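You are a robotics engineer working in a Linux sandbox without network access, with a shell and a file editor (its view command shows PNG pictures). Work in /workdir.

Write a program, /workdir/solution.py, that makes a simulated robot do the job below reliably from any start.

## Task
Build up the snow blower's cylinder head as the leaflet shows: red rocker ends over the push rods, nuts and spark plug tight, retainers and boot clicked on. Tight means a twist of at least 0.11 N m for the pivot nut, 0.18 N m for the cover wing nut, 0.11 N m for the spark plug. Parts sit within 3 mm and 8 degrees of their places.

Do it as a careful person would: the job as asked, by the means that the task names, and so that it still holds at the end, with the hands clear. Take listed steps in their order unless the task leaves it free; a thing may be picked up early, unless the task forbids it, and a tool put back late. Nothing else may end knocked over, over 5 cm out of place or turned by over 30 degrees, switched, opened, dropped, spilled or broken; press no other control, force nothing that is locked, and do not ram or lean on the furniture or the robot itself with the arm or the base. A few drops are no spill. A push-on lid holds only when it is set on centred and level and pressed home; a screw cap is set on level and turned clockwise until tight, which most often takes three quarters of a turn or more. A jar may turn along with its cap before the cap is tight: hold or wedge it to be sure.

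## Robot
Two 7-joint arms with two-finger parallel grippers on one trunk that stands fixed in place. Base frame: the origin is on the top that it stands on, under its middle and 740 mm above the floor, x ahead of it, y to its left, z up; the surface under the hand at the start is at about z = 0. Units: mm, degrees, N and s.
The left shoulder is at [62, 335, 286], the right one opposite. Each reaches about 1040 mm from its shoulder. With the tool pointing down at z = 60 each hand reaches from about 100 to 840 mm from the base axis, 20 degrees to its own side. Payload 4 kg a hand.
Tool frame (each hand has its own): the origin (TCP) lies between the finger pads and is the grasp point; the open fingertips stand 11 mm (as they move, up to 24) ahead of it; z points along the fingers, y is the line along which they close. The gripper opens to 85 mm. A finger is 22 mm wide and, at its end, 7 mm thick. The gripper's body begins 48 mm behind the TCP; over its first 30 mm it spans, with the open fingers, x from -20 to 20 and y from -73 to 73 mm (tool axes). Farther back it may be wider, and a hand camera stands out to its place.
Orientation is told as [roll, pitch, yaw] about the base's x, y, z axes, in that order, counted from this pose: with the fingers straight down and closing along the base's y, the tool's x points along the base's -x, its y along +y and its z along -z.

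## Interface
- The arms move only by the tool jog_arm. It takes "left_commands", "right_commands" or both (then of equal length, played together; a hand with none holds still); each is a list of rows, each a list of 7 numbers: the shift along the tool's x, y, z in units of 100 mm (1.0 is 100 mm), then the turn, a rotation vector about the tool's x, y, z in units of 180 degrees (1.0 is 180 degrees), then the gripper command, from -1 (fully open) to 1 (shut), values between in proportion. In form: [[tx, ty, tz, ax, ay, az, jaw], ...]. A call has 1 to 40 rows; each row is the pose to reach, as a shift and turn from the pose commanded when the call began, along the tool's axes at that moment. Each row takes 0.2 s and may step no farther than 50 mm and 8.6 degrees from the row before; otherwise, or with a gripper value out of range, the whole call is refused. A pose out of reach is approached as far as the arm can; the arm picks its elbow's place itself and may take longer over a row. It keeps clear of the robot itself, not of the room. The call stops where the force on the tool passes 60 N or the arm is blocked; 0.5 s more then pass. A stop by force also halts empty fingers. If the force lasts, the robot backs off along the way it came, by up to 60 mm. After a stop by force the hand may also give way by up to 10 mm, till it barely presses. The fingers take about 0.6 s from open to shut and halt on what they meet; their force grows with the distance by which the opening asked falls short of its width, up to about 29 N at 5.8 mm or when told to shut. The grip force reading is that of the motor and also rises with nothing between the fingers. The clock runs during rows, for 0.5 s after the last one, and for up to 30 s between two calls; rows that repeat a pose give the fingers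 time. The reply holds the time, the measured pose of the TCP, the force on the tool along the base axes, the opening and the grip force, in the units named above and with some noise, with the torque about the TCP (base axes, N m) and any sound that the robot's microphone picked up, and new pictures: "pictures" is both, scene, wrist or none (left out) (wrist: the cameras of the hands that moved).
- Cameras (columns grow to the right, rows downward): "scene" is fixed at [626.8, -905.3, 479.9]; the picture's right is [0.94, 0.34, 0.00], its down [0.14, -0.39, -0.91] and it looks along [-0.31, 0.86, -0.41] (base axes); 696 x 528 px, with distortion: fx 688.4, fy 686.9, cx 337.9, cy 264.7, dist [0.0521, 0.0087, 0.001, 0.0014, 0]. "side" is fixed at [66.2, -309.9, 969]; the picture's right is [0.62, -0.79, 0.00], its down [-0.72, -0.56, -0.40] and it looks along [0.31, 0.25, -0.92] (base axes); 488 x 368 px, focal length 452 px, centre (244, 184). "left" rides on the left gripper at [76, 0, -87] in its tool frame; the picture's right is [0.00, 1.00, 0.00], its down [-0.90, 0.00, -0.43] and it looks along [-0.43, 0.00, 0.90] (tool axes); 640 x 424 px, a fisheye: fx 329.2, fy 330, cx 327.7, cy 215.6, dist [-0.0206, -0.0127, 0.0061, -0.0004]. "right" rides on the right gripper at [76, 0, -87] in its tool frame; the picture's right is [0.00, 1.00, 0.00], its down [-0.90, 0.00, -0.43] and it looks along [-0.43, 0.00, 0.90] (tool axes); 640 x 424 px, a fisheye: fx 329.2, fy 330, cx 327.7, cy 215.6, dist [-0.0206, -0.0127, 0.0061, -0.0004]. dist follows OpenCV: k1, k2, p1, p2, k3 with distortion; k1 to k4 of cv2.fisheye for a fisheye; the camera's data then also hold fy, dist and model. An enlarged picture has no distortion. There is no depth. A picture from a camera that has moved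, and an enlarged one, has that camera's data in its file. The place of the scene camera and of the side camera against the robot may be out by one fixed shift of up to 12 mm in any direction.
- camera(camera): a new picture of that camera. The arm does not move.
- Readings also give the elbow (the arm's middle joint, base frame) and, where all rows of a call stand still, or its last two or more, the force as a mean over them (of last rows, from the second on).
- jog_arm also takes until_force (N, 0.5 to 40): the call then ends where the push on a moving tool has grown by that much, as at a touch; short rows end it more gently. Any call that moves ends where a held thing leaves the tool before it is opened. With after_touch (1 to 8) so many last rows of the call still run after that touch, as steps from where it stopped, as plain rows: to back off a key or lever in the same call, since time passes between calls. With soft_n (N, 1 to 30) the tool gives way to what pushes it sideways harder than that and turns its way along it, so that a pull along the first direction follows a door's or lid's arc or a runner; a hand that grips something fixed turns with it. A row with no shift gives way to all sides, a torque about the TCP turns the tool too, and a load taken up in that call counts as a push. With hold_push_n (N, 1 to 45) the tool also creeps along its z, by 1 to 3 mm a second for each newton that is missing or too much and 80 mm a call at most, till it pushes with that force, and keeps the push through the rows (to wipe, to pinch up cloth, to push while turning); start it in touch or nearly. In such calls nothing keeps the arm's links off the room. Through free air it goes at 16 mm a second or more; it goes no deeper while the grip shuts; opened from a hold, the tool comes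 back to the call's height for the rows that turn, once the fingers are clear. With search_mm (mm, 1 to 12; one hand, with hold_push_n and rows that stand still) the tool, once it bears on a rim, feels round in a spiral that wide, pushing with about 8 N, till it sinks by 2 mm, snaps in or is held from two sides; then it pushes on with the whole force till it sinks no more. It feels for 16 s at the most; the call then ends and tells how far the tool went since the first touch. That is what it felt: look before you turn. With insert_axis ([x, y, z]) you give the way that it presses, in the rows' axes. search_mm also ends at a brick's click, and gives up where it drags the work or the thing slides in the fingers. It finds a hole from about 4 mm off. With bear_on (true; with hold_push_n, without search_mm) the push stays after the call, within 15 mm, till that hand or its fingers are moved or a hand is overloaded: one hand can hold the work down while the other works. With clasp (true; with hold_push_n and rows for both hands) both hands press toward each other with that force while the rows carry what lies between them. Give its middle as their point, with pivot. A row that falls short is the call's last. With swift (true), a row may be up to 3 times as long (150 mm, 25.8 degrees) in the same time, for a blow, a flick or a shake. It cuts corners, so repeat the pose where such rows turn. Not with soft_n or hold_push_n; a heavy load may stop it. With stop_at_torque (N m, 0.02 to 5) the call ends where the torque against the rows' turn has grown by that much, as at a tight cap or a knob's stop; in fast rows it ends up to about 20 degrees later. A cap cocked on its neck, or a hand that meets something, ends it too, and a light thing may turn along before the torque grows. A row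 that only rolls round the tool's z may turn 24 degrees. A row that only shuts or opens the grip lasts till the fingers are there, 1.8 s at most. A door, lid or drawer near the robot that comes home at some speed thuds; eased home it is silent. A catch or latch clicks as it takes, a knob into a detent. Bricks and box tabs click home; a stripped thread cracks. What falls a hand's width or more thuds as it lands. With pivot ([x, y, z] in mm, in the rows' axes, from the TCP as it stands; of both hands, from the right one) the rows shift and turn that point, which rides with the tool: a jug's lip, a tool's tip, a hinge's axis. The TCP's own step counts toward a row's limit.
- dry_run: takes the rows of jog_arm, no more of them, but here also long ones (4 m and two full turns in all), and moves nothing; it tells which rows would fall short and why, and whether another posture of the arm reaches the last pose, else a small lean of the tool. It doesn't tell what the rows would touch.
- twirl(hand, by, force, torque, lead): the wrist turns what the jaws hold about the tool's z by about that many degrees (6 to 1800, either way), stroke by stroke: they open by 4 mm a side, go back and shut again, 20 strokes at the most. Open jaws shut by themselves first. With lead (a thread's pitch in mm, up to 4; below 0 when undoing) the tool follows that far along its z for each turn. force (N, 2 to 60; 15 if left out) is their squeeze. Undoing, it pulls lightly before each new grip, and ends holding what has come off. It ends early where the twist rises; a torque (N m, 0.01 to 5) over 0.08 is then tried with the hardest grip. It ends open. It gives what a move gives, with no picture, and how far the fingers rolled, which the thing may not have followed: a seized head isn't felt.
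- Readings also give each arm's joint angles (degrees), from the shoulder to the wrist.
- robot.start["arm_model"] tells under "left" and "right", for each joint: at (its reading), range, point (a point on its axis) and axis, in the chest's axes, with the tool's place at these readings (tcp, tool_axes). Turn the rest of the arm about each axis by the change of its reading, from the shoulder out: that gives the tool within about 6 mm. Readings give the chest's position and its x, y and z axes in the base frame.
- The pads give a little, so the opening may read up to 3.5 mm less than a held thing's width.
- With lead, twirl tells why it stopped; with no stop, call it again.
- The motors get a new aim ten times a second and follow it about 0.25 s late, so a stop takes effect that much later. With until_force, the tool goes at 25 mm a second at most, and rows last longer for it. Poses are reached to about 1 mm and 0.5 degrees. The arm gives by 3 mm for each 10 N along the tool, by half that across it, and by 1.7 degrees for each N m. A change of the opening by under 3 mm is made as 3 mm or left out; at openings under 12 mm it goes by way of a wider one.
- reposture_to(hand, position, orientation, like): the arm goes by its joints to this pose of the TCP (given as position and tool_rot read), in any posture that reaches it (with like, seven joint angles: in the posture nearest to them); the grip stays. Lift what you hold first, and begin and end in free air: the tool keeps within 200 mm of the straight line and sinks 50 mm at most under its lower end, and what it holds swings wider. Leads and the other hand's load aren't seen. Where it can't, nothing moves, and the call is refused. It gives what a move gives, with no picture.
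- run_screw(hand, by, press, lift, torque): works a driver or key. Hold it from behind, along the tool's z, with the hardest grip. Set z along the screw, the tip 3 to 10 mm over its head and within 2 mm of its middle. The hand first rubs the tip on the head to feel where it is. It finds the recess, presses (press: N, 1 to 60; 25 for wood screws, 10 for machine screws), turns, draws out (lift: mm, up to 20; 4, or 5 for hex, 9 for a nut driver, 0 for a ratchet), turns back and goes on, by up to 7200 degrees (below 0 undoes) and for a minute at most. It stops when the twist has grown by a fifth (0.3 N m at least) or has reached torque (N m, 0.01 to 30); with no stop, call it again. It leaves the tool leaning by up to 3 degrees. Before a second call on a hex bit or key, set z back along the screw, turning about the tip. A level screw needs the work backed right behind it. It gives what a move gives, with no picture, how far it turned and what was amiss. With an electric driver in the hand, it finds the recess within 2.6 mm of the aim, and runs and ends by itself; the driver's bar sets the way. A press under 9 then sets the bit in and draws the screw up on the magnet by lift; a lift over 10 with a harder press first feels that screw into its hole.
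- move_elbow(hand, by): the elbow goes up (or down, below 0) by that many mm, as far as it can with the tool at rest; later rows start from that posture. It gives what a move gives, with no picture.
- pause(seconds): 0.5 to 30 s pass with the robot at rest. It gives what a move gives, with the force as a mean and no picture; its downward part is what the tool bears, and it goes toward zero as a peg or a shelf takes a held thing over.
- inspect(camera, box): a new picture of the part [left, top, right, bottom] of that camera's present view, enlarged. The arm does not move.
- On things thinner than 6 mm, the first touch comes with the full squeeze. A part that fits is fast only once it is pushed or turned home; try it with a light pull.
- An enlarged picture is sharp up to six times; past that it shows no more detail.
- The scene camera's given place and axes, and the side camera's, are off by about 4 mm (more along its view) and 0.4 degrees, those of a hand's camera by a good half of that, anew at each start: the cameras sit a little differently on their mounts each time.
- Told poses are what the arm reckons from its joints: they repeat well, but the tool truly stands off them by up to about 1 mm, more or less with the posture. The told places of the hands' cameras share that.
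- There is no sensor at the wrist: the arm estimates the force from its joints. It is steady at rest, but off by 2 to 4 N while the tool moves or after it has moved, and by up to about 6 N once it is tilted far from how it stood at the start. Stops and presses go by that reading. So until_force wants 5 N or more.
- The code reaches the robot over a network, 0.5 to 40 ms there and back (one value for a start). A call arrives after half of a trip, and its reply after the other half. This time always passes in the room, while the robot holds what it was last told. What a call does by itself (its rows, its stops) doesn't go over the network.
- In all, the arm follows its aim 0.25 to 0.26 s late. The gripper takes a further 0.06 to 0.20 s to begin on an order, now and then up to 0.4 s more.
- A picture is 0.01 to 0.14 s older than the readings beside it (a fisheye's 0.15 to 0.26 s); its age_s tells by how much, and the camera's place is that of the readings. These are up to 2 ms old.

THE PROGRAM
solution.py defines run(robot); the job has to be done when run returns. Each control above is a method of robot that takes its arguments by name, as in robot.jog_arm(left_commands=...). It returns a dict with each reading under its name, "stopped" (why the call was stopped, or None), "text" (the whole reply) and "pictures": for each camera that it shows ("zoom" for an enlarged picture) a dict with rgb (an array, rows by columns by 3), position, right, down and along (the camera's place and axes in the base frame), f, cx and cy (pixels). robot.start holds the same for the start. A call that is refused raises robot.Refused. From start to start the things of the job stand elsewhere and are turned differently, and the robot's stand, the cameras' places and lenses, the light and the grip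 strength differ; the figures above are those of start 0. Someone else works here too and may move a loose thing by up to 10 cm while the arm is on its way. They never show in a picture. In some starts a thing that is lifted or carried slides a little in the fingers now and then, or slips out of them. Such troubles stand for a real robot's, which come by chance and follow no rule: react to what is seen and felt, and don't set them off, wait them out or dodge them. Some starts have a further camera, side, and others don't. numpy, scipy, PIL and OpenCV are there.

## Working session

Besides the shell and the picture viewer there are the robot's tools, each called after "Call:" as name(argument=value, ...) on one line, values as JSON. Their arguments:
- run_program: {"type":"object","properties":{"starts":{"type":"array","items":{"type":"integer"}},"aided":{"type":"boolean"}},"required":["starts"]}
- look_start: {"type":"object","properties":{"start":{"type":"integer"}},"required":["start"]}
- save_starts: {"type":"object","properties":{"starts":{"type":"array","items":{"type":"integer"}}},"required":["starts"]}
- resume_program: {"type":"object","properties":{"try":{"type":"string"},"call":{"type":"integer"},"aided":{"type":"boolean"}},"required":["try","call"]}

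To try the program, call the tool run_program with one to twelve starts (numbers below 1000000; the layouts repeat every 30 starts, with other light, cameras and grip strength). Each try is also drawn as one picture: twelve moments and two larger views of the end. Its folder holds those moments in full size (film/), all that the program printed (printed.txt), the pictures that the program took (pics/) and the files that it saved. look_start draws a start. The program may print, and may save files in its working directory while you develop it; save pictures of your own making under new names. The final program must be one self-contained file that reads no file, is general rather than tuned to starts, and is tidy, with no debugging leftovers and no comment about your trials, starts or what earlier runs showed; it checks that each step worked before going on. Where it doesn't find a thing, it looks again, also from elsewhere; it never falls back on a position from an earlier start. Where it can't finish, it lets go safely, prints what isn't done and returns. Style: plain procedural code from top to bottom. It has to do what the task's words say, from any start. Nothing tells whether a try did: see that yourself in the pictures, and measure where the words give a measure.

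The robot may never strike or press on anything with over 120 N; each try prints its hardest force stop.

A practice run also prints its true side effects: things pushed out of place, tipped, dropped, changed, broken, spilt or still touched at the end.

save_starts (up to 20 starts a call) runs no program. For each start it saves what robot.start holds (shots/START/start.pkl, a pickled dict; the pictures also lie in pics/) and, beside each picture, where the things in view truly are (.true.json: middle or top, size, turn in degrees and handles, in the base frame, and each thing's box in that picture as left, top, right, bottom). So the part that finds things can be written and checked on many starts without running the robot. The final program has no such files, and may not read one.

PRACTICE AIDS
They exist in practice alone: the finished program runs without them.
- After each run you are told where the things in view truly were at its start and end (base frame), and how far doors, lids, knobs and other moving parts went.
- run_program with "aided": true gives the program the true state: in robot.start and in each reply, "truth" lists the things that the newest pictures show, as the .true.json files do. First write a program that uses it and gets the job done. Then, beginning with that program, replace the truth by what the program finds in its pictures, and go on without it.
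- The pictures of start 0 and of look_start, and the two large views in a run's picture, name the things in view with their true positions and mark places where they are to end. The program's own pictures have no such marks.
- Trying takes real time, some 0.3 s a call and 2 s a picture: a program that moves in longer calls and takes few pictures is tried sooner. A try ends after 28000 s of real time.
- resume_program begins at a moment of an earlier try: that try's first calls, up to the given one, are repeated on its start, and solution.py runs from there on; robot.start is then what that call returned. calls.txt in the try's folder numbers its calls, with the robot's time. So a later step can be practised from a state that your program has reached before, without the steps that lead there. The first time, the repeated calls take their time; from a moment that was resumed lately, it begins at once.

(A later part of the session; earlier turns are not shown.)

Call:
run_program(starts=[61,65,67,68,70,71,72,79,81,83,86,88])

```text
start 61: the program ran to its end; ended at 657 s after 303 calls; force stops 0; side effects: none; picture: runs/023_start61/film.png
truly, at the start (base frame, mm): cylinder head middle [358.0, -238.0, 72.0], turned -49.0 degrees; valve spring middle [128.0, -129.0, 11.0], turned -43.0 degrees; push rod middle [187.0, 39.0, 45.0], turned -45.0 degrees; rocker arm middle [271.0, 16.0, 7.0], turned -17.0 degrees; valve spring middle [209.0, -107.0, 23.0], turned 66.0 degrees; push rod middle [301.0, -74.0, 45.0], turned -45.0 degrees; rocker arm middle [270.0, -101.0, 19.0], turned -121.0 degrees; valve cover middle [506.0, -517.0, 49.0], turned -81.0 degrees; spring retainer middle [117.0, -31.0, 16.0], turned 73.0 degrees; pivot nut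 middle [123.0, 28.0, 8.0], turned -137.0 degrees; spring retainer middle [66.0, -42.0, 10.0], turned -125.0 degrees; pivot nut middle [213.0, -23.0, 19.0], turned -40.0 degrees; cover wing nut middle [432.0, -409.0, 21.0], turned 81.0 degrees; spark plug middle [594.0, -309.0, 9.0], turned 35.0 degrees; plug boot middle [477.0, -355.0, 22.0], turned -41.0 degrees; parts board middle [541.0, -400.0, 12.0], turned -45.0 degrees
truly, at the end (base frame, mm): cylinder head middle [358.0, -238.0, 72.0], turned -49.0 degrees; valve spring middle [305.0, -222.0, 63.0], turned 100.0 degrees; push rod middle [380.0, -219.0, 53.0], turned -111.0 degrees; rocker arm middle [302.0, -423.0, 7.0], turned -76.0 degrees; valve spring middle [336.0, -258.0, 63.0], turned 62.0 degrees; push rod middle [348.0, -182.0, 53.0], turned -113.0 degrees; rocker arm middle [359.0, -238.0, 93.0], turned -48.0 degrees; valve cover middle [506.0, -517.0, 49.0], turned -81.0 degrees; spring retainer middle [336.0, -258.0, 78.0], turned 3.0 degrees; pivot nut middle [123.0, 28.0, 8.0], turned -137.0 degrees; spring retainer middle [304.0, -222.0, 78.0], turned -170.0 degrees; pivot nut middle [213.0, -22.0, 19.0], turned -40.0 degrees; cover wing nut middle [432.0, -409.0, 21.0], turned 81.0 degrees; spark plug middle [594.0, -309.0, 9.0], turned 35.0 degrees; plug boot middle [477.0, -355.0, 22.0], turned -41.0 degrees; parts board middle [541.0, -400.0, 12.0], turned -45.0 degrees
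Not finished: there is no free way for the right hand. Still to be fitted: rocker, nut, nut, plug, cover, wing nut, boot.
The hand could not be drawn back: there is no free way for the right hand.
real 1479 cpu 232 views 95 troubles 9

start 65: the program ran to its end; ended at 948 s after 462 calls; force stops 0; side effects: none; picture: runs/023_start65/film.png
truly, at the start (base frame, mm): cylinder head middle [354.0, -170.0, 72.0], turned -45.0 degrees; valve spring middle [116.0, -42.0, 11.0], turned 138.0 degrees; push rod middle [187.0, 110.0, 45.0], turned -45.0 degrees; rocker arm middle [201.0, 48.0, 19.0], turned -45.0 degrees; valve spring middle [154.0, -100.0, 10.0], turned 139.0 degrees; push rod middle [301.0, -4.0, 45.0], turned -45.0 degrees; rocker arm middle [239.0, 10.0, 19.0], turned -45.0 degrees; valve cover middle [579.0, -382.0, 52.0], turned -56.0 degrees; spring retainer middle [101.0, 23.0, 16.0], turned -45.0 degrees; pivot nut middle [257.0, 90.0, 7.0], turned 87.0 degrees; spring retainer middle [214.0, -90.0, 16.0], turned -45.0 degrees; pivot nut middle [257.0, -47.0, 19.0], turned -45.0 degrees; cover wing nut middle [463.0, -359.0, 21.0], turned 121.0 degrees; spark plug middle [438.0, -288.0, 22.0], turned 77.0 degrees; plug boot middle [482.0, -426.0, 20.0], turned -137.0 degrees; leaflet middle [675.0, -109.0, 133.0], turned -50.0 degrees
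truly, at the end (base frame, mm): cylinder head middle [354.0, -171.0, 72.0], turned -45.0 degrees; valve spring middle [333.0, -192.0, 63.0], turned 159.0 degrees; push rod middle [365.0, -127.0, 55.0], turned -141.0 degrees; rocker arm middle [201.0, 48.0, 19.0], turned -45.0 degrees; valve spring middle [299.0, -159.0, 63.0], turned 143.0 degrees; push rod middle [376.0, -149.0, 53.0], turned -81.0 degrees; rocker arm middle [239.0, 9.0, 19.0], turned -45.0 degrees; valve cover middle [579.0, -382.0, 52.0], turned -56.0 degrees; spring retainer middle [298.0, -158.0, 78.0], turned -24.0 degrees; pivot nut middle [257.0, 90.0, 7.0], turned 87.0 degrees; spring retainer middle [333.0, -192.0, 78.0], turned -60.0 degrees; pivot nut middle [256.0, -48.0, 19.0], turned -45.0 degrees; cover wing nut middle [463.0, -359.0, 21.0], turned 121.0 degrees; spark plug middle [438.0, -288.0, 22.0], turned 77.0 degrees; plug boot middle [482.0, -426.0, 20.0], turned -137.0 degrees; parts board middle [552.0, -342.0, 12.0], turned -56.0 degrees
Not finished: the rod is not where it was seen. Still to be fitted: rod, rocker, rocker, nut, nut, plug, cover, wing nut, boot.
real 1754 cpu 108 views 150 troubles 9

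start 67: the program ran to its end; ended at 1570 s after 864 calls; force stops 0; side effects: head boot is still touched; picture: runs/023_start67/film.png
truly, at the start (base frame, mm): cylinder head middle [353.0, -203.0, 72.0], turned -129.0 degrees; valve spring middle [139.0, -14.0, 23.0], turned -45.0 degrees; push rod middle [187.0, 110.0, 45.0], turned -45.0 degrees; rocker arm middle [201.0, 48.0, 19.0], turned -45.0 degrees; valve spring middle [133.0, -80.0, 10.0], turned 139.0 degrees; push rod middle [301.0, -4.0, 45.0], turned -45.0 degrees; rocker arm middle [239.0, 10.0, 19.0], turned -45.0 degrees; valve cover middle [559.0, -402.0, 52.0], turned 62.0 degrees; spring retainer middle [95.0, 12.0, 16.0], turned -161.0 degrees; pivot nut middle [176.0, 139.0, 7.0], turned 41.0 degrees; spring retainer middle [116.0, 51.0, 16.0], turned 85.0 degrees; pivot nut middle [166.0, 67.0, 19.0], turned 175.0 degrees; cover wing nut middle [460.0, -345.0, 21.0], turned 0.0 degrees; spark plug middle [553.0, -268.0, 22.0], turned -11.0 degrees; plug boot middle [516.0, -296.0, 22.0], turned -176.0 degrees; parts board middle [541.0, -329.0, 12.0], turned -45.0 degrees
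truly, at the end (base frame, mm): cylinder head middle [352.0, -202.0, 72.0], turned -128.0 degrees; valve spring middle [329.0, -183.0, 63.0], turned -106.0 degrees; push rod middle [376.0, -220.0, 53.0], turned 131.0 degrees; rocker arm middle [383.0, -164.0, 93.0], turned -129.0 degrees; valve spring middle [358.0, -146.0, 63.0], turned 120.0 degrees; push rod middle [406.0, -183.0, 53.0], turned -127.0 degrees; rocker arm middle [353.0, -202.0, 93.0], turned -130.0 degrees; valve cover middle [367.0, -183.0, 92.0], turned 51.0 degrees; spring retainer middle [358.0, -145.0, 78.0], turned -54.0 degrees; pivot nut middle [382.0, -164.0, 104.0], turned -61.0 degrees; spring retainer middle [329.0, -183.0, 78.0], turned 2.0 degrees; pivot nut middle [352.0, -202.0, 104.0], turned 133.0 degrees; cover wing nut middle [367.0, -183.0, 140.0], turned 84.0 degrees; spark plug middle [311.0, -253.0, 74.0], turned -65.0 degrees; plug boot middle [553.0, -414.0, 115.0], turned -139.0 degrees; parts board middle [541.0, -329.0, 12.0], turned -45.0 degrees
Not finished: the right hand was stopped on its way. Still to be fitted: boot.
The hand could not be drawn back: the right hand was stopped on its way.
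real 3418 cpu 125 views 172 troubles 8

start 68: the program ran to its end; ended at 478 s after 176 calls; force stops 1, the hardest at 63 N; side effects: none; picture: runs/023_start68/film.png
truly, at the start (base frame, mm): cylinder head middle [317.0, -76.0, 72.0], turned -109.0 degrees; valve spring middle [68.0, 57.0, 23.0], turned -45.0 degrees; push rod middle [117.0, 180.0, 45.0], turned -45.0 degrees; rocker arm middle [182.0, 16.0, 19.0], turned -134.0 degrees; valve spring middle [106.0, 18.0, 23.0], turned -45.0 degrees; push rod middle [230.0, 67.0, 45.0], turned -45.0 degrees; rocker arm middle [165.0, 113.0, 19.0], turned -27.0 degrees; valve cover middle [525.0, -305.0, 52.0], turned -52.0 degrees; spring retainer middle [1.0, 83.0, 11.0], turned 68.0 degrees; pivot nut middle [235.0, 121.0, 8.0], turned -46.0 degrees; spring retainer middle [38.0, 165.0, 4.0], turned -58.0 degrees; pivot nut middle [199.0, 60.0, 19.0], turned -45.0 degrees; cover wing nut middle [441.0, -248.0, 21.0], turned 126.0 degrees; spark plug middle [553.0, -208.0, 22.0], turned 92.0 degrees; plug boot middle [432.0, -316.0, 22.0], turned 171.0 degrees; parts board middle [496.0, -267.0, 12.0], turned -52.0 degrees
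truly, at the end (base frame, mm): cylinder head middle [317.0, -76.0, 72.0], turned -108.0 degrees; valve spring middle [290.0, -66.0, 63.0], turned -105.0 degrees; push rod middle [117.0, 180.0, 45.0], turned -45.0 degrees; rocker arm middle [182.0, 16.0, 19.0], turned -134.0 degrees; valve spring middle [304.0, -20.0, 63.0], turned 60.0 degrees; push rod middle [230.0, 67.0, 45.0], turned -45.0 degrees; rocker arm middle [165.0, 113.0, 19.0], turned -27.0 degrees; valve cover middle [525.0, -305.0, 52.0], turned -52.0 degrees; spring retainer middle [1.0, 83.0, 11.0], turned 68.0 degrees; pivot nut middle [235.0, 121.0, 8.0], turned -46.0 degrees; spring retainer middle [360.0, -387.0, 4.0], turned -153.0 degrees; pivot nut middle [199.0, 60.0, 19.0], turned -45.0 degrees; cover wing nut middle [441.0, -248.0, 21.0], turned 126.0 degrees; spark plug middle [553.0, -208.0, 22.0], turned 92.0 degrees; plug boot middle [432.0, -316.0, 22.0], turned 171.0 degrees; parts board middle [496.0, -267.0, 12.0], turned -52.0 degrees
Not finished: there is no free way for the right hand. Still to be fitted: retainer, retainer, rod, rod, rocker, rocker, nut, nut, plug, cover, wing nut, boot.
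The hand could not be drawn back: there is no free way for the right hand.
real 1201 cpu 219 views 50 troubles 8

start 70: the program ran to its end; ended at 1727 s after 941 calls; force stops 0; side effects: none; picture: runs/023_start70/film.png
truly, at the start (base frame, mm): cylinder head middle [303.0, -58.0, 72.0], turned 40.0 degrees; valve spring middle [105.0, -35.0, 11.0], turned 115.0 degrees; push rod middle [117.0, 180.0, 45.0], turned -45.0 degrees; rocker arm middle [92.0, 209.0, 7.0], turned -19.0 degrees; valve spring middle [80.0, 76.0, 23.0], turned -115.0 degrees; push rod middle [230.0, 67.0, 45.0], turned -45.0 degrees; rocker arm middle [168.0, 81.0, 19.0], turned -45.0 degrees; valve cover middle [500.0, -326.0, 52.0], turned -9.0 degrees; spring retainer middle [118.0, 125.0, 16.0], turned -74.0 degrees; pivot nut middle [73.0, 136.0, 19.0], turned -45.0 degrees; spring retainer middle [158.0, 151.0, 16.0], turned 78.0 degrees; pivot nut middle [225.0, 21.0, 8.0], turned 45.0 degrees; cover wing nut middle [358.0, -281.0, 14.0], turned 60.0 degrees; spark plug middle [355.0, -181.0, 9.0], turned 111.0 degrees; plug boot middle [444.0, -234.0, 22.0], turned -105.0 degrees; parts board middle [470.0, -258.0, 12.0], turned -45.0 degrees
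truly, at the end (base frame, mm): cylinder head middle [303.0, -58.0, 72.0], turned 40.0 degrees; valve spring middle [285.0, -112.0, 63.0], turned 92.0 degrees; push rod middle [284.0, -36.0, 53.0], turned 7.0 degrees; rocker arm middle [267.0, -89.0, 93.0], turned 39.0 degrees; valve spring middle [322.0, -81.0, 63.0], turned 158.0 degrees; push rod middle [247.0, -66.0, 53.0], turned 22.0 degrees; rocker arm middle [303.0, -57.0, 93.0], turned 39.0 degrees; valve cover middle [285.0, -74.0, 92.0], turned 40.0 degrees; spring retainer middle [285.0, -112.0, 78.0], turned -18.0 degrees; pivot nut middle [303.0, -58.0, 104.0], turned -124.0 degrees; spring retainer middle [322.0, -81.0, 78.0], turned 27.0 degrees; pivot nut middle [266.0, -89.0, 104.0], turned 147.0 degrees; cover wing nut middle [285.0, -74.0, 140.0], turned -79.0 degrees; spark plug middle [354.0, -16.0, 74.0], turned 69.0 degrees; plug boot middle [354.0, -16.0, 94.0], turned 173.0 degrees; parts board middle [470.0, -258.0, 12.0], turned -45.0 degrees
The cylinder head is built up.
real 3742 cpu 137 views 197 troubles 0

start 71: the program ran to its end; ended at 810 s after 308 calls; force stops 0; side effects: none; picture: runs/023_start71/film.png
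truly, at the start (base frame, mm): cylinder head middle [400.0, -129.0, 72.0], turned 138.0 degrees; valve spring middle [100.0, -37.0, 11.0], turned -168.0 degrees; push rod middle [187.0, 110.0, 45.0], turned -45.0 degrees; rocker arm middle [201.0, 48.0, 19.0], turned -45.0 degrees; valve spring middle [156.0, -47.0, 23.0], turned -2.0 degrees; push rod middle [301.0, -4.0, 45.0], turned -45.0 degrees; rocker arm middle [291.0, 78.0, 7.0], turned -80.0 degrees; valve cover middle [589.0, -368.0, 52.0], turned -39.0 degrees; spring retainer middle [101.0, 23.0, 16.0], turned -45.0 degrees; pivot nut middle [144.0, 66.0, 19.0], turned -45.0 degrees; spring retainer middle [214.0, -90.0, 16.0], turned -45.0 degrees; pivot nut middle [257.0, -47.0, 19.0], turned -45.0 degrees; cover wing nut middle [481.0, -364.0, 21.0], turned -43.0 degrees; spark plug middle [577.0, -250.0, 19.0], turned 58.0 degrees; plug boot middle [503.0, -320.0, 22.0], turned -74.0 degrees; leaflet middle [672.0, -76.0, 133.0], turned -41.0 degrees
truly, at the end (base frame, mm): cylinder head middle [400.0, -129.0, 72.0], turned 138.0 degrees; valve spring middle [457.0, -139.0, 63.0], turned -132.0 degrees; push rod middle [291.0, -65.0, 19.0], turned -42.0 degrees; rocker arm middle [201.0, 48.0, 19.0], turned -45.0 degrees; valve spring middle [421.0, -106.0, 63.0], turned 59.0 degrees; push rod middle [381.0, -152.0, 53.0], turned -68.0 degrees; rocker arm middle [291.0, 78.0, 7.0], turned -80.0 degrees; valve cover middle [589.0, -368.0, 52.0], turned -39.0 degrees; spring retainer middle [456.0, -139.0, 78.0], turned 3.0 degrees; pivot nut middle [144.0, 66.0, 19.0], turned -45.0 degrees; spring retainer middle [421.0, -107.0, 78.0], turned -60.0 degrees; pivot nut middle [256.0, -48.0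, 19.0], turned -45.0 degrees; cover wing nut middle [481.0, -364.0, 21.0], turned -43.0 degrees; spark plug middle [577.0, -250.0, 19.0], turned 58.0 degrees; plug boot middle [503.0, -320.0, 22.0], turned -74.0 degrees; parts board middle [552.0, -338.0, 12.0], turned -39.0 degrees
Not finished: there is no way to grasp the rod. Still to be fitted: rod, rocker, rocker, nut, nut, plug, cover, wing nut, boot.
real 3915 cpu 2122 views 102 troubles 10

start 72: the program ran to its end; ended at 354 s after 178 calls; force stops 0; side effects: none; picture: runs/023_start72/film.png
truly, at the start (base frame, mm): cylinder head middle [368.0, -151.0, 72.0], turned 64.0 degrees; valve spring middle [169.0, -69.0, 23.0], turned 24.0 degrees; push rod middle [187.0, 110.0, 45.0], turned -45.0 degrees; rocker arm middle [236.0, 52.0, 19.0], turned 108.0 degrees; valve spring middle [213.0, -32.0, 23.0], turned -142.0 degrees; push rod middle [301.0, -4.0, 45.0], turned -45.0 degrees; rocker arm middle [276.0, 26.0, 19.0], turned -44.0 degrees; valve cover middle [537.0, -404.0, 52.0], turned -148.0 degrees; spring retainer middle [89.0, -5.0, 11.0], turned 72.0 degrees; pivot nut middle [203.0, 84.0, 19.0], turned -125.0 degrees; spring retainer middle [214.0, -90.0, 16.0], turned -45.0 degrees; pivot nut middle [166.0, 50.0, 19.0], turned 29.0 degrees; cover wing nut middle [513.0, -284.0, 21.0], turned 26.0 degrees; spark plug middle [543.0, -193.0, 9.0], turned -44.0 degrees; plug boot middle [441.0, -368.0, 17.0], turned -94.0 degrees; parts board middle [541.0, -329.0, 12.0], turned -45.0 degrees
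truly, at the end (base frame, mm): cylinder head middle [368.0, -151.0, 72.0], turned 64.0 degrees; valve spring middle [375.0, -207.0, 63.0], turned -89.0 degrees; push rod middle [188.0, 110.0, 45.0], turned -45.0 degrees; rocker arm middle [236.0, 53.0, 19.0], turned 108.0 degrees; valve spring middle [396.0, -163.0, 63.0], turned 168.0 degrees; push rod middle [300.0, -3.0, 45.0], turned -45.0 degrees; rocker arm middle [276.0, 26.0, 19.0], turned -45.0 degrees; valve cover middle [537.0, -404.0, 52.0], turned -148.0 degrees; spring retainer middle [69.0, -9.0, 4.0], turned 3.0 degrees; pivot nut middle [203.0, 85.0, 19.0], turned -125.0 degrees; spring retainer middle [395.0, -164.0, 78.0], turned -91.0 degrees; pivot nut middle [166.0, 51.0, 19.0], turned 29.0 degrees; cover wing nut middle [513.0, -284.0, 21.0], turned 26.0 degrees; spark plug middle [543.0, -193.0, 9.0], turned -44.0 degrees; plug boot middle [441.0, -368.0, 17.0], turned -94.0 degrees; parts board middle [541.0, -329.0, 12.0], turned -45.0 degrees
Not finished: there is no way to grasp the retainer. Still to be fitted: retainer, rod, rod, rocker, rocker, nut, nut, plug, cover, wing nut, boot.
real 817 cpu 110 views 60 troubles 8

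start 79: the program ran to its end; ended at 1930 s after 1103 calls; force stops 0; side effects: none; picture: runs/023_start79/film.png
truly, at the start (base frame, mm): cylinder head middle [361.0, -231.0, 72.0], turned -44.0 degrees; valve spring middle [123.0, -124.0, 11.0], turned 59.0 degrees; push rod middle [187.0, 39.0, 45.0], turned -45.0 degrees; rocker arm middle [91.0, -38.0, 19.0], turned -73.0 degrees; valve spring middle [180.0, -88.0, 23.0], turned 161.0 degrees; push rod middle [301.0, -74.0, 45.0], turned -45.0 degrees; rocker arm middle [195.0, -186.0, 16.0], turned 92.0 degrees; valve cover middle [575.0, -433.0, 52.0], turned -45.0 degrees; spring retainer middle [270.0, 3.0, 10.0], turned 141.0 degrees; pivot nut middle [144.0, -5.0, 19.0], turned -45.0 degrees; spring retainer middle [283.0, -117.0, 16.0], turned 108.0 degrees; pivot nut middle [334.0, -60.0, 7.0], turned -9.0 degrees; cover wing nut middle [506.0, -510.0, 10.0], turned -145.0 degrees; spark plug middle [514.0, -280.0, 22.0], turned -152.0 degrees; plug boot middle [475.0, -506.0, 10.0], turned -99.0 degrees; parts board middle [541.0, -400.0, 12.0], turned -45.0 degrees
truly, at the end (base frame, mm): cylinder head middle [361.0, -230.0, 72.0], turned -44.0 degrees; valve spring middle [340.0, -252.0, 63.0], turned 95.0 degrees; push rod middle [382.0, -209.0, 53.0], turned -85.0 degrees; rocker arm middle [362.0, -230.0, 93.0], turned -47.0 degrees; valve spring middle [306.0, -218.0, 63.0], turned -111.0 degrees; push rod middle [348.0, -175.0, 53.0], turned -50.0 degrees; rocker arm middle [327.0, -197.0, 93.0], turned -45.0 degrees; valve cover middle [345.0, -213.0, 92.0], turned -44.0 degrees; spring retainer middle [306.0, -218.0, 78.0], turned 75.0 degrees; pivot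 nut middle [361.0, -230.0, 104.0], turned -29.0 degrees; spring retainer middle [340.0, -252.0, 78.0], turned 47.0 degrees; pivot nut middle [327.0, -197.0, 104.0], turned 45.0 degrees; cover wing nut middle [344.0, -214.0, 140.0], turned 68.0 degrees; spark plug middle [408.0, -276.0, 74.0], turned -8.0 degrees; plug boot middle [408.0, -276.0, 94.0], turned 62.0 degrees; parts board middle [541.0, -399.0, 12.0], turned -45.0 degrees
The cylinder head is built up.
real 4055 cpu 141 views 210 troubles 4

start 81: the program ran to its end; ended at 1838 s after 1034 calls; force stops 0; side effects: none; picture: runs/023_start81/film.png
truly, at the start (base frame, mm): cylinder head middle [375.0, -116.0, 72.0], turned -121.0 degrees; valve spring middle [144.0, -80.0, 11.0], turned 10.0 degrees; push rod middle [187.0, 110.0, 45.0], turned -45.0 degrees; rocker arm middle [213.0, 159.0, 5.0], turned 56.0 degrees; valve spring middle [110.0, -48.0, 11.0], turned 156.0 degrees; push rod middle [301.0, -4.0, 45.0], turned -45.0 degrees; rocker arm middle [264.0, 20.0, 19.0], turned 163.0 degrees; valve cover middle [573.0, -348.0, 52.0], turned 41.0 degrees; spring retainer middle [165.0, 71.0, 16.0], turned -158.0 degrees; pivot nut middle [113.0, 92.0, 8.0], turned -131.0 degrees; spring retainer middle [204.0, -103.0, 16.0], turned 97.0 degrees; pivot nut middle [90.0, 21.0, 19.0], turned -143.0 degrees; cover wing nut middle [508.0, -438.0, 10.0], turned -99.0 degrees; spark plug middle [507.0, -263.0, 22.0], turned 8.0 degrees; plug boot middle [471.0, -414.0, 10.0], turned -67.0 degrees; leaflet middle [632.0, -37.0, 133.0], turned -43.0 degrees
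truly, at the end (base frame, mm): cylinder head middle [375.0, -116.0, 72.0], turned -121.0 degrees; valve spring middle [374.0, -59.0, 63.0], turned 79.0 degrees; push rod middle [401.0, -132.0, 53.0], turned -152.0 degrees; rocker arm middle [399.0, -75.0, 91.0], turned 58.0 degrees; valve spring middle [350.0, -100.0, 63.0], turned 141.0 degrees; push rod middle [425.0, -90.0, 53.0], turned -110.0 degrees; rocker arm middle [375.0, -116.0, 93.0], turned -122.0 degrees; valve cover middle [388.0, -96.0, 92.0], turned 59.0 degrees; spring retainer middle [374.0, -59.0, 78.0], turned -28.0 degrees; pivot nut middle [375.0, -116.0, 104.0], turned 89.0 degrees; spring retainer middle [349.0, -100.0, 78.0], turned 48.0 degrees; pivot nut middle [399.0, -74.0, 104.0], turned -145.0 degrees; cover wing nut middle [387.0, -95.0, 140.0], turned -94.0 degrees; spark plug middle [341.0, -172.0, 74.0], turned 135.0 degrees; plug boot middle [341.0, -172.0, 94.0], turned 128.0 degrees; parts board middle [541.0, -329.0, 12.0], turned -45.0 degrees
The cylinder head is built up.
real 3993 cpu 158 views 231 troubles 2

start 83: the program ran to its end; ended at 1585 s after 880 calls; force stops 0; side effects: none; picture: runs/023_start83/film.png
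truly, at the start (base frame, mm): cylinder head middle [354.0, -170.0, 72.0], turned -45.0 degrees; valve spring middle [154.0, 4.0, 23.0], turned 170.0 degrees; push rod middle [187.0, 110.0, 45.0], turned -45.0 degrees; rocker arm middle [201.0, 48.0, 19.0], turned -45.0 degrees; valve spring middle [117.0, -20.0, 23.0], turned 102.0 degrees; push rod middle [301.0, -4.0, 45.0], turned -45.0 degrees; rocker arm middle [283.0, 55.0, 18.0], turned -14.0 degrees; valve cover middle [572.0, -340.0, 52.0], turned -140.0 degrees; spring retainer middle [215.0, 132.0, 11.0], turned -42.0 degrees; pivot nut middle [144.0, 66.0, 19.0], turned -45.0 degrees; spring retainer middle [253.0, -91.0, 10.0], turned 119.0 degrees; pivot nut middle [270.0, -28.0, 19.0], turned -13.0 degrees; cover wing nut middle [434.0, -358.0, 12.0], turned -174.0 degrees; spark plug middle [443.0, -262.0, 22.0], turned 135.0 degrees; plug boot middle [467.0, -410.0, 10.0], turned 36.0 degrees; parts board middle [541.0, -329.0, 12.0], turned -45.0 degrees
truly, at the end (base frame, mm): cylinder head middle [353.0, -170.0, 72.0], turned -45.0 degrees; valve spring middle [298.0, -157.0, 63.0], turned 136.0 degrees; push rod middle [374.0, -149.0, 53.0], turned -113.0 degrees; rocker arm middle [353.0, -170.0, 93.0], turned -46.0 degrees; valve spring middle [332.0, -191.0, 63.0], turned 145.0 degrees; push rod middle [341.0, -115.0, 53.0], turned -117.0 degrees; rocker arm middle [320.0, -136.0, 93.0], turned -47.0 degrees; valve cover middle [337.0, -153.0, 92.0], turned -45.0 degrees; spring retainer middle [298.0, -157.0, 78.0], turned 89.0 degrees; pivot nut middle [353.0, -170.0, 104.0], turned -133.0 degrees; spring retainer middle [332.0, -191.0, 78.0], turned -49.0 degrees; pivot nut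 middle [320.0, -136.0, 104.0], turned -129.0 degrees; cover wing nut middle [336.0, -153.0, 140.0], turned 82.0 degrees; spark plug middle [400.0, -217.0, 74.0], turned 30.0 degrees; plug boot middle [400.0, -217.0, 94.0], turned -94.0 degrees; parts board middle [541.0, -329.0, 12.0], turned -45.0 degrees
The cylinder head is built up.
real 3529 cpu 123 views 191 troubles 0

start 86: the program ran to its end; ended at 1767 s after 989 calls; force stops 0; side effects: none; picture: runs/023_start86/film.png
truly, at the start (base frame, mm): cylinder head middle [358.0, -173.0, 72.0], turned 39.0 degrees; valve spring middle [231.0, -36.0, 23.0], turned 89.0 degrees; push rod middle [187.0, 110.0, 45.0], turned -45.0 degrees; rocker arm middle [201.0, 48.0, 19.0], turned -45.0 degrees; valve spring middle [124.0, -57.0, 11.0], turned 149.0 degrees; push rod middle [301.0, -4.0, 45.0], turned -45.0 degrees; rocker arm middle [305.0, 46.0, 15.0], turned 127.0 degrees; valve cover middle [557.0, -359.0, 52.0], turned 129.0 degrees; spring retainer middle [80.0, -20.0, 4.0], turned 30.0 degrees; pivot nut middle [163.0, 74.0, 19.0], turned -177.0 degrees; spring retainer middle [236.0, -104.0, 11.0], turned -7.0 degrees; pivot nut middle [313.0, -49.0, 8.0], turned 51.0 degrees; cover wing nut middle [424.0, -373.0, 9.0], turned 23.0 degrees; spark plug middle [468.0, -227.0, 11.0], turned 140.0 degrees; plug boot middle [496.0, -426.0, 15.0], turned -128.0 degrees; leaflet middle [626.0, -51.0, 133.0], turned -39.0 degrees
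truly, at the end (base frame, mm): cylinder head middle [357.0, -174.0, 72.0], turned 39.0 degrees; valve spring middle [376.0, -197.0, 63.0], turned 25.0 degrees; push rod middle [339.0, -150.0, 53.0], turned -52.0 degrees; rocker arm middle [321.0, -204.0, 93.0], turned 37.0 degrees; valve spring middle [339.0, -227.0, 63.0], turned 56.0 degrees; push rod middle [301.0, -180.0, 53.0], turned -33.0 degrees; rocker arm middle [358.0, -174.0, 93.0], turned 37.0 degrees; valve cover middle [339.0, -188.0, 92.0], turned -141.0 degrees; spring retainer middle [376.0, -197.0, 78.0], turned 133.0 degrees; pivot nut middle [357.0, -174.0, 104.0], turned 94.0 degrees; spring retainer middle [339.0, -227.0, 78.0], turned -86.0 degrees; pivot nut middle [320.0, -204.0, 104.0], turned 58.0 degrees; cover wing nut middle [339.0, -189.0, 140.0], turned -18.0 degrees; spark plug middle [409.0, -133.0, 74.0], turned 8.0 degrees; plug boot middle [409.0, -133.0, 94.0], turned -140.0 degrees; parts board middle [542.0, -323.0, 12.0], turned -46.0 degrees
The cylinder head is built up.
real 3791 cpu 145 views 216 troubles 3

start 88: the program ran to its end; ended at 1938 s after 1084 calls; force stops 1, the hardest at 65 N; side effects: none; picture: runs/023_start88/film.png
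truly, at the start (base frame, mm): cylinder head middle [357.0, -257.0, 72.0], turned -42.0 degrees; valve spring middle [184.0, -99.0, 23.0], turned 177.0 degrees; push rod middle [187.0, 39.0, 45.0], turned -45.0 degrees; rocker arm middle [234.0, 49.0, 7.0], turned -9.0 degrees; valve spring middle [112.0, -113.0, 11.0], turned 54.0 degrees; push rod middle [301.0, -74.0, 45.0], turned -45.0 degrees; rocker arm middle [77.0, -63.0, 17.0], turned 110.0 degrees; valve cover middle [588.0, -457.0, 52.0], turned -46.0 degrees; spring retainer middle [223.0, -31.0, 16.0], turned 39.0 degrees; pivot nut middle [106.0, -1.0, 8.0], turned -146.0 degrees; spring retainer middle [276.0, -140.0, 10.0], turned -64.0 degrees; pivot nut middle [172.0, 16.0, 19.0], turned -44.0 degrees; cover wing nut middle [479.0, -441.0, 21.0], turned -127.0 degrees; spark plug middle [626.0, -352.0, 15.0], turned 44.0 degrees; plug boot middle [532.0, -395.0, 22.0], turned -53.0 degrees; leaflet middle [622.0, -124.0, 133.0], turned -41.0 degrees
truly, at the end (base frame, mm): cylinder head middle [357.0, -257.0, 72.0], turned -42.0 degrees; valve spring middle [337.0, -278.0, 63.0], turned -148.0 degrees; push rod middle [378.0, -234.0, 53.0], turned -82.0 degrees; rocker arm middle [322.0, -224.0, 93.0], turned -43.0 degrees; valve spring middle [301.0, -247.0, 63.0], turned 62.0 degrees; push rod middle [341.0, -202.0, 53.0], turned -44.0 degrees; rocker arm middle [358.0, -257.0, 93.0], turned -43.0 degrees; valve cover middle [340.0, -240.0, 92.0], turned -42.0 degrees; spring retainer middle [337.0, -279.0, 78.0], turned 8.0 degrees; pivot nut middle [321.0, -225.0, 104.0], turned 0.0 degrees; spring retainer middle [301.0, -247.0, 78.0], turned 28.0 degrees; pivot nut middle [357.0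, -257.0, 104.0], turned -176.0 degrees; cover wing nut middle [339.0, -241.0, 140.0], turned -115.0 degrees; spark plug middle [406.0, -301.0, 74.0], turned 78.0 degrees; plug boot middle [406.0, -301.0, 94.0], turned 138.0 degrees; parts board middle [554.0, -422.0, 12.0], turned -46.0 degrees
The cylinder head is built up.
real 4082 cpu 163 views 239 troubles 3
```

```bash
cd /workdir; cat tmp/lg.sh; cat tmp/allmock.out; for k in 61 65 67 68 71 72 79 81 86 88; do echo "== $k"; grep -E "TROUBLE|SHUNNED|leant" runs/023_start$k/log.txt | cut -c1-150 | uniq -c | head -12; done
```

```text
#!/bin/bash
# compact log: only notes and calls with remarks
grep -v "inspect -> " $1/log.txt | awk '!/^#/ || /\[\x27/' | sed -E "s/ q \[[^]]*\]//; s/ T \[[^]]*\]//; s/ r \[[^]]*\]//" | cut -c1-${2:-230}
== 61
      1 TROUBLE the rod is not on its seat
      1 SHUNNED there is no free way for the right hand [ 318.17 -430.39  125.95]
      1 TROUBLE there is no free way for the right hand
      1 SHUNNED there is no free way for the right hand [ 333.82 -405.1   120.21]
      1 SHUNNED there is no free way for the right hand [ 314.78 -421.08  125.95]
      1 TROUBLE there is no free way for the right hand
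      1 SHUNNED there is no free way for the right hand [ 315.09 -365.71  107.31]
      1 SHUNNED there is no free way for the right hand [ 292.59 -439.7   125.95]
      1 TROUBLE there is no free way for the right hand
      1 SHUNNED there is no free way for the right hand [ 305.54 -419.89  126.35]
      1 SHUNNED there is no free way for the right hand [ 306.2  -416.13  125.95]
      1 TROUBLE there is no free way for the right hand
== 65
      1 TROUBLE the right hand was stopped on its way
      3 TROUBLE there is no way to grasp the rod
      5 TROUBLE the rod is not where it was seen
== 67
      8 TROUBLE the right hand was stopped on its way
== 68
      1 TROUBLE the retainer did not click on
      1 SHUNNED there is no free way for the right hand [ 362.69 -384.7   101.18]
      1 TROUBLE there is no free way for the right hand
      1 SHUNNED there is no free way for the right hand [ 374.92 -397.14   99.46]
      1 SHUNNED there is no free way for the right hand [ 362.69 -386.02  101.18]
      1 TROUBLE there is no free way for the right hand
      1 SHUNNED there is no free way for the right hand [ 367.98 -425.65   92.19]
      1 SHUNNED there is no free way for the right hand [ 361.84 -387.03  101.18]
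      1 TROUBLE there is no free way for the right hand
      1 SHUNNED there is no free way for the right hand [ 330.35 -438.23   79.67]
      1 SHUNNED there is no free way for the right hand [ 360.54 -383.45  101.18]
      1 TROUBLE there is no free way for the right hand
== 71
      1 TROUBLE the spring is not seen under the hand
      1 TROUBLE the right hand was stopped on its way
      2 TROUBLE there is no way to grasp the rod
      2 TROUBLE the rod is not where it was seen
      4 TROUBLE there is no way to grasp the rod
== 72
      1 TROUBLE the retainer was not picked up
      1 TROUBLE the retainer is not where it was seen
      6 TROUBLE there is no way to grasp the retainer
== 79
      1 TROUBLE the right hand was stopped on its way
      2 TROUBLE the rocker was not picked up
      1 TROUBLE the nut does not get tight
== 81
      2 TROUBLE the retainer did not click on
== 86
      1 TROUBLE the retainer did not click on
      1 TROUBLE the rocker is not seen under the hand
      1 TROUBLE the rocker is not where it was seen
== 88
      2 TROUBLE the retainer did not click on
      1 TROUBLE the wing nut is not where it was seen
```

```bash
cd /workdir; ps aux | grep mock | head -5; cat tmp/all.txt | cut -c1-330; echo; grep -n "no free way" runs/023_start61/log.txt | head -1; awk '/no free way/{exit} {print}' runs/023_start61/log.txt | tail -14 | cut -c1-330; echo;  awk '/no free way/{exit} {print}' runs/023_start68/log.txt | tail -12 | cut -c1-330
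```

```text
agent     8976  0.0  0.0   4320  2636 ?        S    22:30   0:00 grep mock

452:SHUNNED there is no free way for the right hand [ 318.17 -430.39  125.95]
#283 jog_arm right {'right_commands': 4} t 465.0 p [273.4, 17.7, 65.3] r [0.0, -15.1, -133.6] F [-1.3, -0.3, -1.4] T [-0.06, -0.1, -0.14] g 71.6 30.8 q [38, 46, -30, 96, 20, 59, -29] 
#284 jog_arm right {'right_commands': 30} t 472.1 p [303.1, -419.1, 59.6] r [-0.2, 55.0, 100.1] F [-1.0, -1.7, 0.9] T [0.16, -0.05, 0.22] g 71.6 30.7 q [64, 58, 34, 143, 56, 23, -176] 
#285 inspect -> v094 7 rocker
in hand 0.78 [ 0.24  0.31  0.17 -0.47  0.5   0.39]
#286 jog_arm right {'right_commands': 3} t 473.4 p [301.8, -419.3, 24.7] r [-0.2, 55.2, 99.6] F [-1.1, -0.9, 0.6] T [0.16, -0.01, 0.25] g 71.6 31.4 q [66, 67, 36, 141, 53, 16, -176] 
#287 jog_arm right {'right_commands': 4, 'until_force': 6} t 474.8 p [301.7, -419.4, 19.8] r [0.3, 54.8, 100.5] F [-0.4, -0.9, 1.0] T [0.09, -0.04, 0.15] g 71.6 30.5 q [68, 69, 38, 141, 49, 13, -172] 
#288 jog_arm right {'right_commands': 1} t 475.7 p [301.7, -419.5, 19.8] r [0.3, 54.8, 100.5] F [-0.4, -0.9, 1.5] T [0.09, -0.04, 0.15] g 83.5 0.0 q [68, 69, 38, 141, 49, 13, -172] 
#289 jog_arm right {'right_commands': 4} t 477.0 p [301.8, -419.1, 69.9] r [0.3, 54.6, 100.5] F [-0.3, -0.8, -0.1] T [-0.11, -0.11, -0.07] g 83.5 0.0 q [71, 60, 45, 144, 38, 17, -154] 
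#290 jog_arm right {'right_commands': 2} t 478.2 p [304.1, -417.0, 73.6] r [-0.2, 51.9, 98.6] F [-1.0, -0.5, -0.6] T [-0.31, -0.15, -0.01] g 83.5 0.1 q [68, 56, 45, 143, 38, 18, -152] 
straighten right [  68.   55.   46.  144.   39.   17. -151.]
#291 reposture_to right {'position': [304.1, -417.0, 73.6], 'like': [36.63778454655258, 46.586714999000634, 0.0, 142.25428144194788, 68.97312137401872, 48.23489331237353, 169.33942108951842], 'orientation': [-0.20000000000000664, 51.900000000000006, 98.6]} t 494.9 p [303.5, -417.0, 73.4] r [-0.7, 51.8, 98.2] F [-0.6, -1.4, 0.7] 
#292 jog_arm right {'right_commands': 14} t 498.4 p [334.5, -405.0, 120.7] r [-0.1, 14.4, 40.1] F [-1.5, -0.6, -0.5] T [-0.03, -0.13, -0.08] g 83.5 0.0 q [-53, 47, -76, 122, 52, 73, 168] 
#293 jog_arm right {'right_commands': 1} t 499.1 p [334.4, -405.0, 120.7] r [-0.1, 14.4, 40.1] F [-1.3, -0.6, -0.4] T [-0.04, -0.12, -0.08] g 83.5 0.1 q [-53, 47, -76, 122, 52, 73, 168] 
#294 inspect -> v095 7 rocker

#159 jog_arm right {'right_commands': 5} t 297.8 p [347.8, -398.7, 64.6] r [-0.4, 55.1, -135.5] F [-1.6, 1.2, -0.7] T [-0.09, -0.44, -0.24] g 21.1 32.6 q [-93, 59, -35, 138, -61, 23, 174] 
#160 inspect -> v049 2 retainer
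in hand 0.73 [ 0.88 -0.03 -1.13 -0.   -0.42 -0.01]
#161 jog_arm right {'right_commands': 3} t 299.1 p [347.8, -398.8, 30.3] r [0.3, 54.9, -134.8] F [-1.4, -1.4, -0.2] T [0.02, -0.3, -0.02] g 21.1 33.2 q [-96, 68, -39, 137, -58, 14, 175] 
#162 jog_arm right {'right_commands': 4, 'until_force': 6} t 300.5 p [347.9, -398.3, 24.2] r [0.3, 54.9, -134.8] F [0.6, -1.1, 0.5] T [-0.01, -0.23, 0.26] g 21.1 32.7 q [-97, 71, -41, 137, -53, 12, 171] 
#163 jog_arm right {'right_commands': 1} t 301.6 p [347.9, -398.2, 24.2] r [0.3, 54.9, -134.8] F [0.6, -1.1, 0.8] T [0.0, -0.24, 0.22] g 34.3 0.0 q [-97, 71, -41, 137, -53, 12, 171] 
#164 jog_arm right {'right_commands': 5} t 303.1 p [347.1, -398.3, 73.6] r [0.3, 54.8, -134.8] F [-1.2, 1.9, -2.2] T [-0.05, -0.59, -0.52] g 34.3 0.1 q [-100, 63, -47, 139, -41, 15, 152] 
straighten right [-100.   63.  -47.  139.  -41.   15.  152.]
#165 reposture_to right {'position': [347.1, -398.3, 73.6], 'like': [-66.39910726644372, 48.89084773078258, 0.0, 139.90382843711652, -74.9843430652292, 52.055883300922815, -169.37681569125874], 'orientation': [0.30000000000000676, 54.800000000000004, -134.79999999999998]} t 320.2 p [346.9, -398.2, 73.9] r [0.5, 54.9, -134.3] F [
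#166 jog_arm right {'right_commands': 25} t 325.8 p [375.1, -397.2, 99.3] r [-0.1, 0.2, -40.3] F [-1.5, -2.4, 2.2] T [0.29, -0.1, -0.23] g 34.3 0.0 q [31, 31, 59, 128, -41, 43, -163] 
#167 jog_arm right {'right_commands': 1} t 326.9 p [375.1, -397.2, 99.2] r [-0.1, 0.2, -40.3] F [-1.5, -2.4, 2.1] T [0.27, -0.1, -0.23] g 85.3 0.0 q [31, 31, 59, 128, -41, 43, -163] 
#168 inspect -> v050 2 retainer
```

```bash
cd /workdir; f() { awk -v p="$2" '{print} $0~p{n++; if(n>='${4:-1}') exit}' runs/023_start$1/log.txt | grep -v "inspect ->" | tail -$3 | sed -E "s/ T \[[^]]*\]//; s/jog_arm //; s/_commands//" | cut -c1-${5:-420}; echo; }; declare -f f > tmp/f.sh; f 65 "TROUBLE" 7; f 67 TROUBLE 7; f 71 "TROUBLE the right" 6; f 79 TROUBLE 5
```

```text
#187 right {'right': 3, 'until_force': 9} t 345.1 p [187.8, 109.8, 82.9] r [-0.3, -0.2, -102.2] F [-1.4, 1.0, 3.4] g 17.6 0.1 q [64, 37, -14, 101, 12, 43, -6] 
#188 right {'right': 1} t 346.1 p [187.8, 109.8, 83.0] r [-0.3, -0.2, -102.2] F [-1.4, 1.0, 3.6] g 6.0 24.5 q [64, 37, -14, 101, 12, 43, -6] 
gap 6.0 6
#189 right {'right': 2, 'until_force': 16} t 347.1 p [186.8, 109.2, 94.5] r [0.0, 0.0, -101.9] F [0.1, -0.2, -0.4] g 6.0 24.1 q [64, 36, -14, 101, 12, 44, -6] 
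#190 right {'right': 4} t 348.4 p [188.0, 108.8, 128.0] r [-0.1, 0.0, -101.9] F [0.2, 1.8, 0.2] g 6.0 24.1 q [63, 33, -15, 99, 11, 50, -5] 
#191 right {'right': 10} t 350.7 p [374.1, -149.9, 241.0] r [-0.1, 0.0, -149.8] F [-0.9, 0.7, 1.5] g 0.0 20.9 q [31, 12, 2, 106, 0, 62, 1] ['stopped in row 9 (right hand): the held thing left the tool; the commanded pose is now the measured one']
TROUBLE the right hand was stopped on its way

#841 right {'right': 1} t 1532.3 p [533.0, -402.5, 38.7] r [-0.4, -44.8, -7.0] F [0.9, -0.1, 2.9] g 14.1 21.7 q [0, 48, 13, 142, -171, 55, -11] 
gap 14.1 20
#842 right {'right': 3, 'until_force': 16} t 1533.4 p [532.8, -403.2, 52.0] r [0.2, -45.0, -7.5] F [-1.0, -1.2, 0.4] g 14.1 21.9 q [0, 46, 13, 142, -169, 53, -12] 
#843 right {'right': 4} t 1534.7 p [533.0, -402.6, 84.2] r [-0.3, -44.9, -7.6] F [0.3, -0.8, 0.1] g 14.1 21.8 q [4, 39, 17, 142, -167, 46, -15] 
#844 right {'right': 25} t 1543.3 p [536.9, -400.7, 219.4] r [39.4, 14.3, -132.2] F [0.7, -0.8, 1.7] g 14.1 22.0 q [50, 18, 58, 130, -176, -2, -140] 
#845 right {'right': 25} t 1546.4 p [539.8, -401.3, 219.8] r [32.6, 26.8, -161.5] F [-0.2, -0.3, 1.4] g 14.1 22.2 q [58, 26, 66, 125, -176, -10, -174] ['right hand out of reach, approached as far as the arm can: row 13 (row 13: joint 5, 7 at its end (1 is at the shoulder); short by 2.0 mm and 4.0 degrees)']
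TROUBLE the right hand was stopped on its way

#180 right {'right': 1} t 323.2 p [187.6, 109.8, 83.7] r [-0.1, 0.1, -104.2] F [-0.1, 0.4, -0.2] g 5.9 27.3 q [66, 37, -11, 102, 10, 42, -6] 
gap 5.9 6
#181 right {'right': 2, 'until_force': 16} t 324.2 p [187.4, 110.2, 96.4] r [-0.1, 0.1, -104.2] F [-0.3, 0.6, -1.7] g 5.9 27.5 q [66, 35, -12, 101, 9, 44, -6] 
#182 right {'right': 4} t 325.5 p [186.3, 110.4, 128.4] r [-0.1, 0.1, -104.2] F [0.6, -0.5, -0.3] g 5.9 26.6 q [65, 32, -12, 99, 9, 49, -6] 
#183 right {'right': 10} t 327.4 p [333.7, -87.0, 214.8] r [0.1, 0.1, -135.0] F [0.3, 0.3, -0.6] g 0.0 23.9 q [39, 14, -3, 109, 1, 57, 2] ['heard: thud', 'stopped in row 7 (right hand): the held thing left the tool; the commanded pose is now the measured one']
TROUBLE the right hand was stopped on its way

gap 12.0 12
#230 right {'right': 2, 'until_force': 16} t 382.7 p [117.0, -29.5, 51.3] r [-0.2, 0.0, -163.2] F [-1.1, 0.4, -2.5] g 12.0 25.8 q [76, 28, -4, 132, 5, 20, -67] 
#231 right {'right': 4} t 384.0 p [116.7, -30.5, 84.1] r [-0.2, 0.0, -163.2] F [0.1, 0.8, -3.3] g 12.0 25.8 q [75, 23, -5, 130, 4, 27, -66] 
#232 right {'right': 14} t 385.2 p [116.8, -30.3, 209.5] r [-0.2, 0.2, -163.2] F [-0.6, 0.1, -1.8] g 0.0 19.0 q [73, 7, -7, 119, 1, 54, -64] ['stopped in row 4 (right hand): the held thing left the tool; the commanded pose is now the measured one']
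TROUBLE the right hand was stopped on its way
```

```bash
cd /workdir; . tmp/f.sh; tmp/lg.sh runs/023_start65 200 | awk '/STEP 5/{p=1} p' | grep -v "^site" | head -50; echo; tmp/lg.sh runs/023_start71 200 | awk '/STEP 5/{p=1} p' | head -40; cat tmp/mont.py
```

```text
=====STEP 5 rod t 513.5 real 1069
examine rod 1 0.78 (array([ 718.25, -304.99,    7.5 ]), array([-0.66,  0.75,  0.03]))
PLAN rod 1 None
PUSH rod 1 None
TROUBLE there is no way to grasp the rod
examine rod 1 0.65 (array([ 718.43, -304.89,    6.35]), array([-0.66,  0.76,  0.02]))
PLAN rod 1 None
PUSH rod 1 None
TROUBLE there is no way to grasp the rod
examine rod 1 0.68 (array([ 719.2 , -302.82,    3.06]), array([-0.65,  0.76, -0.  ]))
PLAN rod 1 None
PUSH rod 1 None
TROUBLE there is no way to grasp the rod
examine rod 1 0 True
forget rod 1 [ 719.2  -302.82    3.06]
TROUBLE the rod is not where it was seen
rod in holder 0.0
rod in holder 0.0
straighten right [ -9.  36. -41.  73.   8.  87. 103.]
board 0.73 [ 0.35 -0.46  0.    0.    0.   -0.09]
rod in holder 0.25
rod in holder 0.27
board 0.66 [ 0.25 -0.52  0.    0.    0.   -0.12]
rod in holder 0.0
rod in holder 0.0
rod in holder 0.0
rod in holder 0.0
board 0.68 [-0.11 -0.43  0.    0.    0.    0.15]
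rod in holder 0.37
found rod 1 [187.81 108.89  44.94] [0.02 0.   1.  ]
rod in holder 0.29
examine rod 1 0.28 (array([187.97, 110.06,  45.  ]), array([-0., -0.,  1.]))
forget rod 1 [187.81 108.89  44.94]
TROUBLE the rod is not where it was seen
board 0.74 [0.05 0.29 0.   0.   0.   0.01]
rod in holder 0.16
rod in holder 0.19
board 0.67 [-0.56  0.1   0.    0.    0.   -0.2 ]
rod in holder 0.17
rod in holder 0.19
board 0.66 [-0.61  0.03  0.    0.    0.   -0.17]
rod in holder 0.0
rod in holder 0.0
straighten right [  20.   24.  -48.   94.   23.   75. -102.]
straighten right [ 64.  33. -42.  83.  32.  79.  42.]
board 0.71 [0.19 0.67 0.   0.   0.   0.07]
rod in holder 0.15
rod in holder 0.19
board 0.68 [ 0.4  -1.01  0.    0.    0.    0.02]
rod in holder 0.36

=====STEP 5 rod t 402.0 real 1339
examine rod 1 0.67 (array([292.51, -40.74,  16.44]), array([-0.6 ,  0.78, -0.16]))
PLAN rod 1 None
PUSH rod 1 None
TROUBLE there is no way to grasp the rod
straighten right [ 112.   31.   42.  123.    9.   35. -101.]
examine rod 1 0.59 (array([292.5 , -40.71,  14.78]), array([-0.62,  0.79,  0.  ]))
PLAN rod 1 None
PUSH rod 1 None
TROUBLE there is no way to grasp the rod
examine rod 1 0.56 (array([292.18, -41.01,  17.54]), array([-0.61,  0.79, -0.08]))
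PLAN rod 1 None
PUSH rod 1 ('left', array([ -0.61,  -0.5 ,   0.61, 274.36,  -0.35,   0.87,   0.35, -54.66,  -0.71,   0.  ,  -0.71,  39.36]), array([297.36, -54.66,  39.36]))
#241 jog_arm left {'left_commands': 6, 'until_force': 10} t 540.9 p [295.4, -54.9, 42.3] F [-1.9, 1.0, -1.1] g 5.5 0.0 ['stopped in row 6 (left hand): TOUCH']
examine rod 1 0.47 (array([306.75, -42.04,  14.81]), array([-0.59,  0.81, -0.  ]))
forget rod 1 [310.21 -41.01  17.54]
TROUBLE the rod is not where it was seen
rod in holder 0.13
rod in holder 0.19
site [308.21 -46.01] 22.0 []
board 0.7 [-0.33 -0.89  0.    0.    0.   -0.33]
rod in holder 0.19
rod in holder 0.46
found rod 1 [300.68  -3.6   44.99] [-0.02  0.    1.  ]
site [307.78 -43.58] 20.0 []
site [ 47.78 -90.58] 9.0 []
site [386.78  13.42] 7.0 []
examine rod 1 0.33 (array([300.42,  -6.14,  44.96]), array([ 0., -0.,  1.]))
forget rod 1 [300.68  -3.6   44.99]
TROUBLE the rod is not where it was seen
board 0.68 [-0.25 -0.37  0.    0.    0.    0.14]
rod in holder 0.14
rod in holder 0.17
site [306.68 -46.6 ] 24.0 [(0.9, 'rod')]
found rod 1 [305.19 -42.38  18.01] [ 0.58 -0.79  0.19]
straighten right [ 72.  33.  42. 106. -29.  62.  -9.]
examine rod 1 0.67 (array([305.07, -41.7 ,  17.49]), array([ 0.57, -0.81,  0.17]))
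PLAN rod 1 None
PUSH rod 1 ('right', array([  0.5 ,   0.78,   0.37, 324.57,   0.87,  -0.45,  -0.21, -37.12,   0.  ,   0.42,  -0.91,  40.88]), array([308.07, -65.7 ,  40.88]))
examine rod 1 0.67 (array([288.78, -66.11,  15.09]), array([ 0.52, -0.86, -0.  ]))
import sys, cv2, numpy as np
def mont(files, out, cols=3, scale=1.0, labels=None):
    ims=[cv2.imread(f) if isinstance(f,str) else f for f in files]
    ims=[cv2.resize(i,None,fx=scale,fy=scale,interpolation=cv2.INTER_AREA if scale<1 else cv2.INTER_CUBIC) if scale!=1 else i.copy() for i in ims]
    h=max(i.shape[0] for i in ims); w=max(i.shape[1] for i in ims)
    rows=(len(ims)+cols-1)//cols
    M=np.zeros((rows*h,cols*w,3),np.uint8)
    for k,i in enumerate(ims):
        if labels: cv2.putText(i,str(labels[k]),(4,16),0,0.55,(0,0,0),3); cv2.putText(i,str(labels[k]),(4,16),0,0.55,(0,255,255),1)
        M[(k//cols)*h:(k//cols)*h+i.shape[0],(k%cols)*w:(k%cols)*w+i.shape[1]]=i
    cv2.imwrite(out,M)
if __name__=='__main__':
    import os
    mont(sys.argv[4:],sys.argv[1],int(sys.argv[2]),float(sys.argv[3]),[os.path.basename(f)[:-4] for f in sys.argv[4:]])
```

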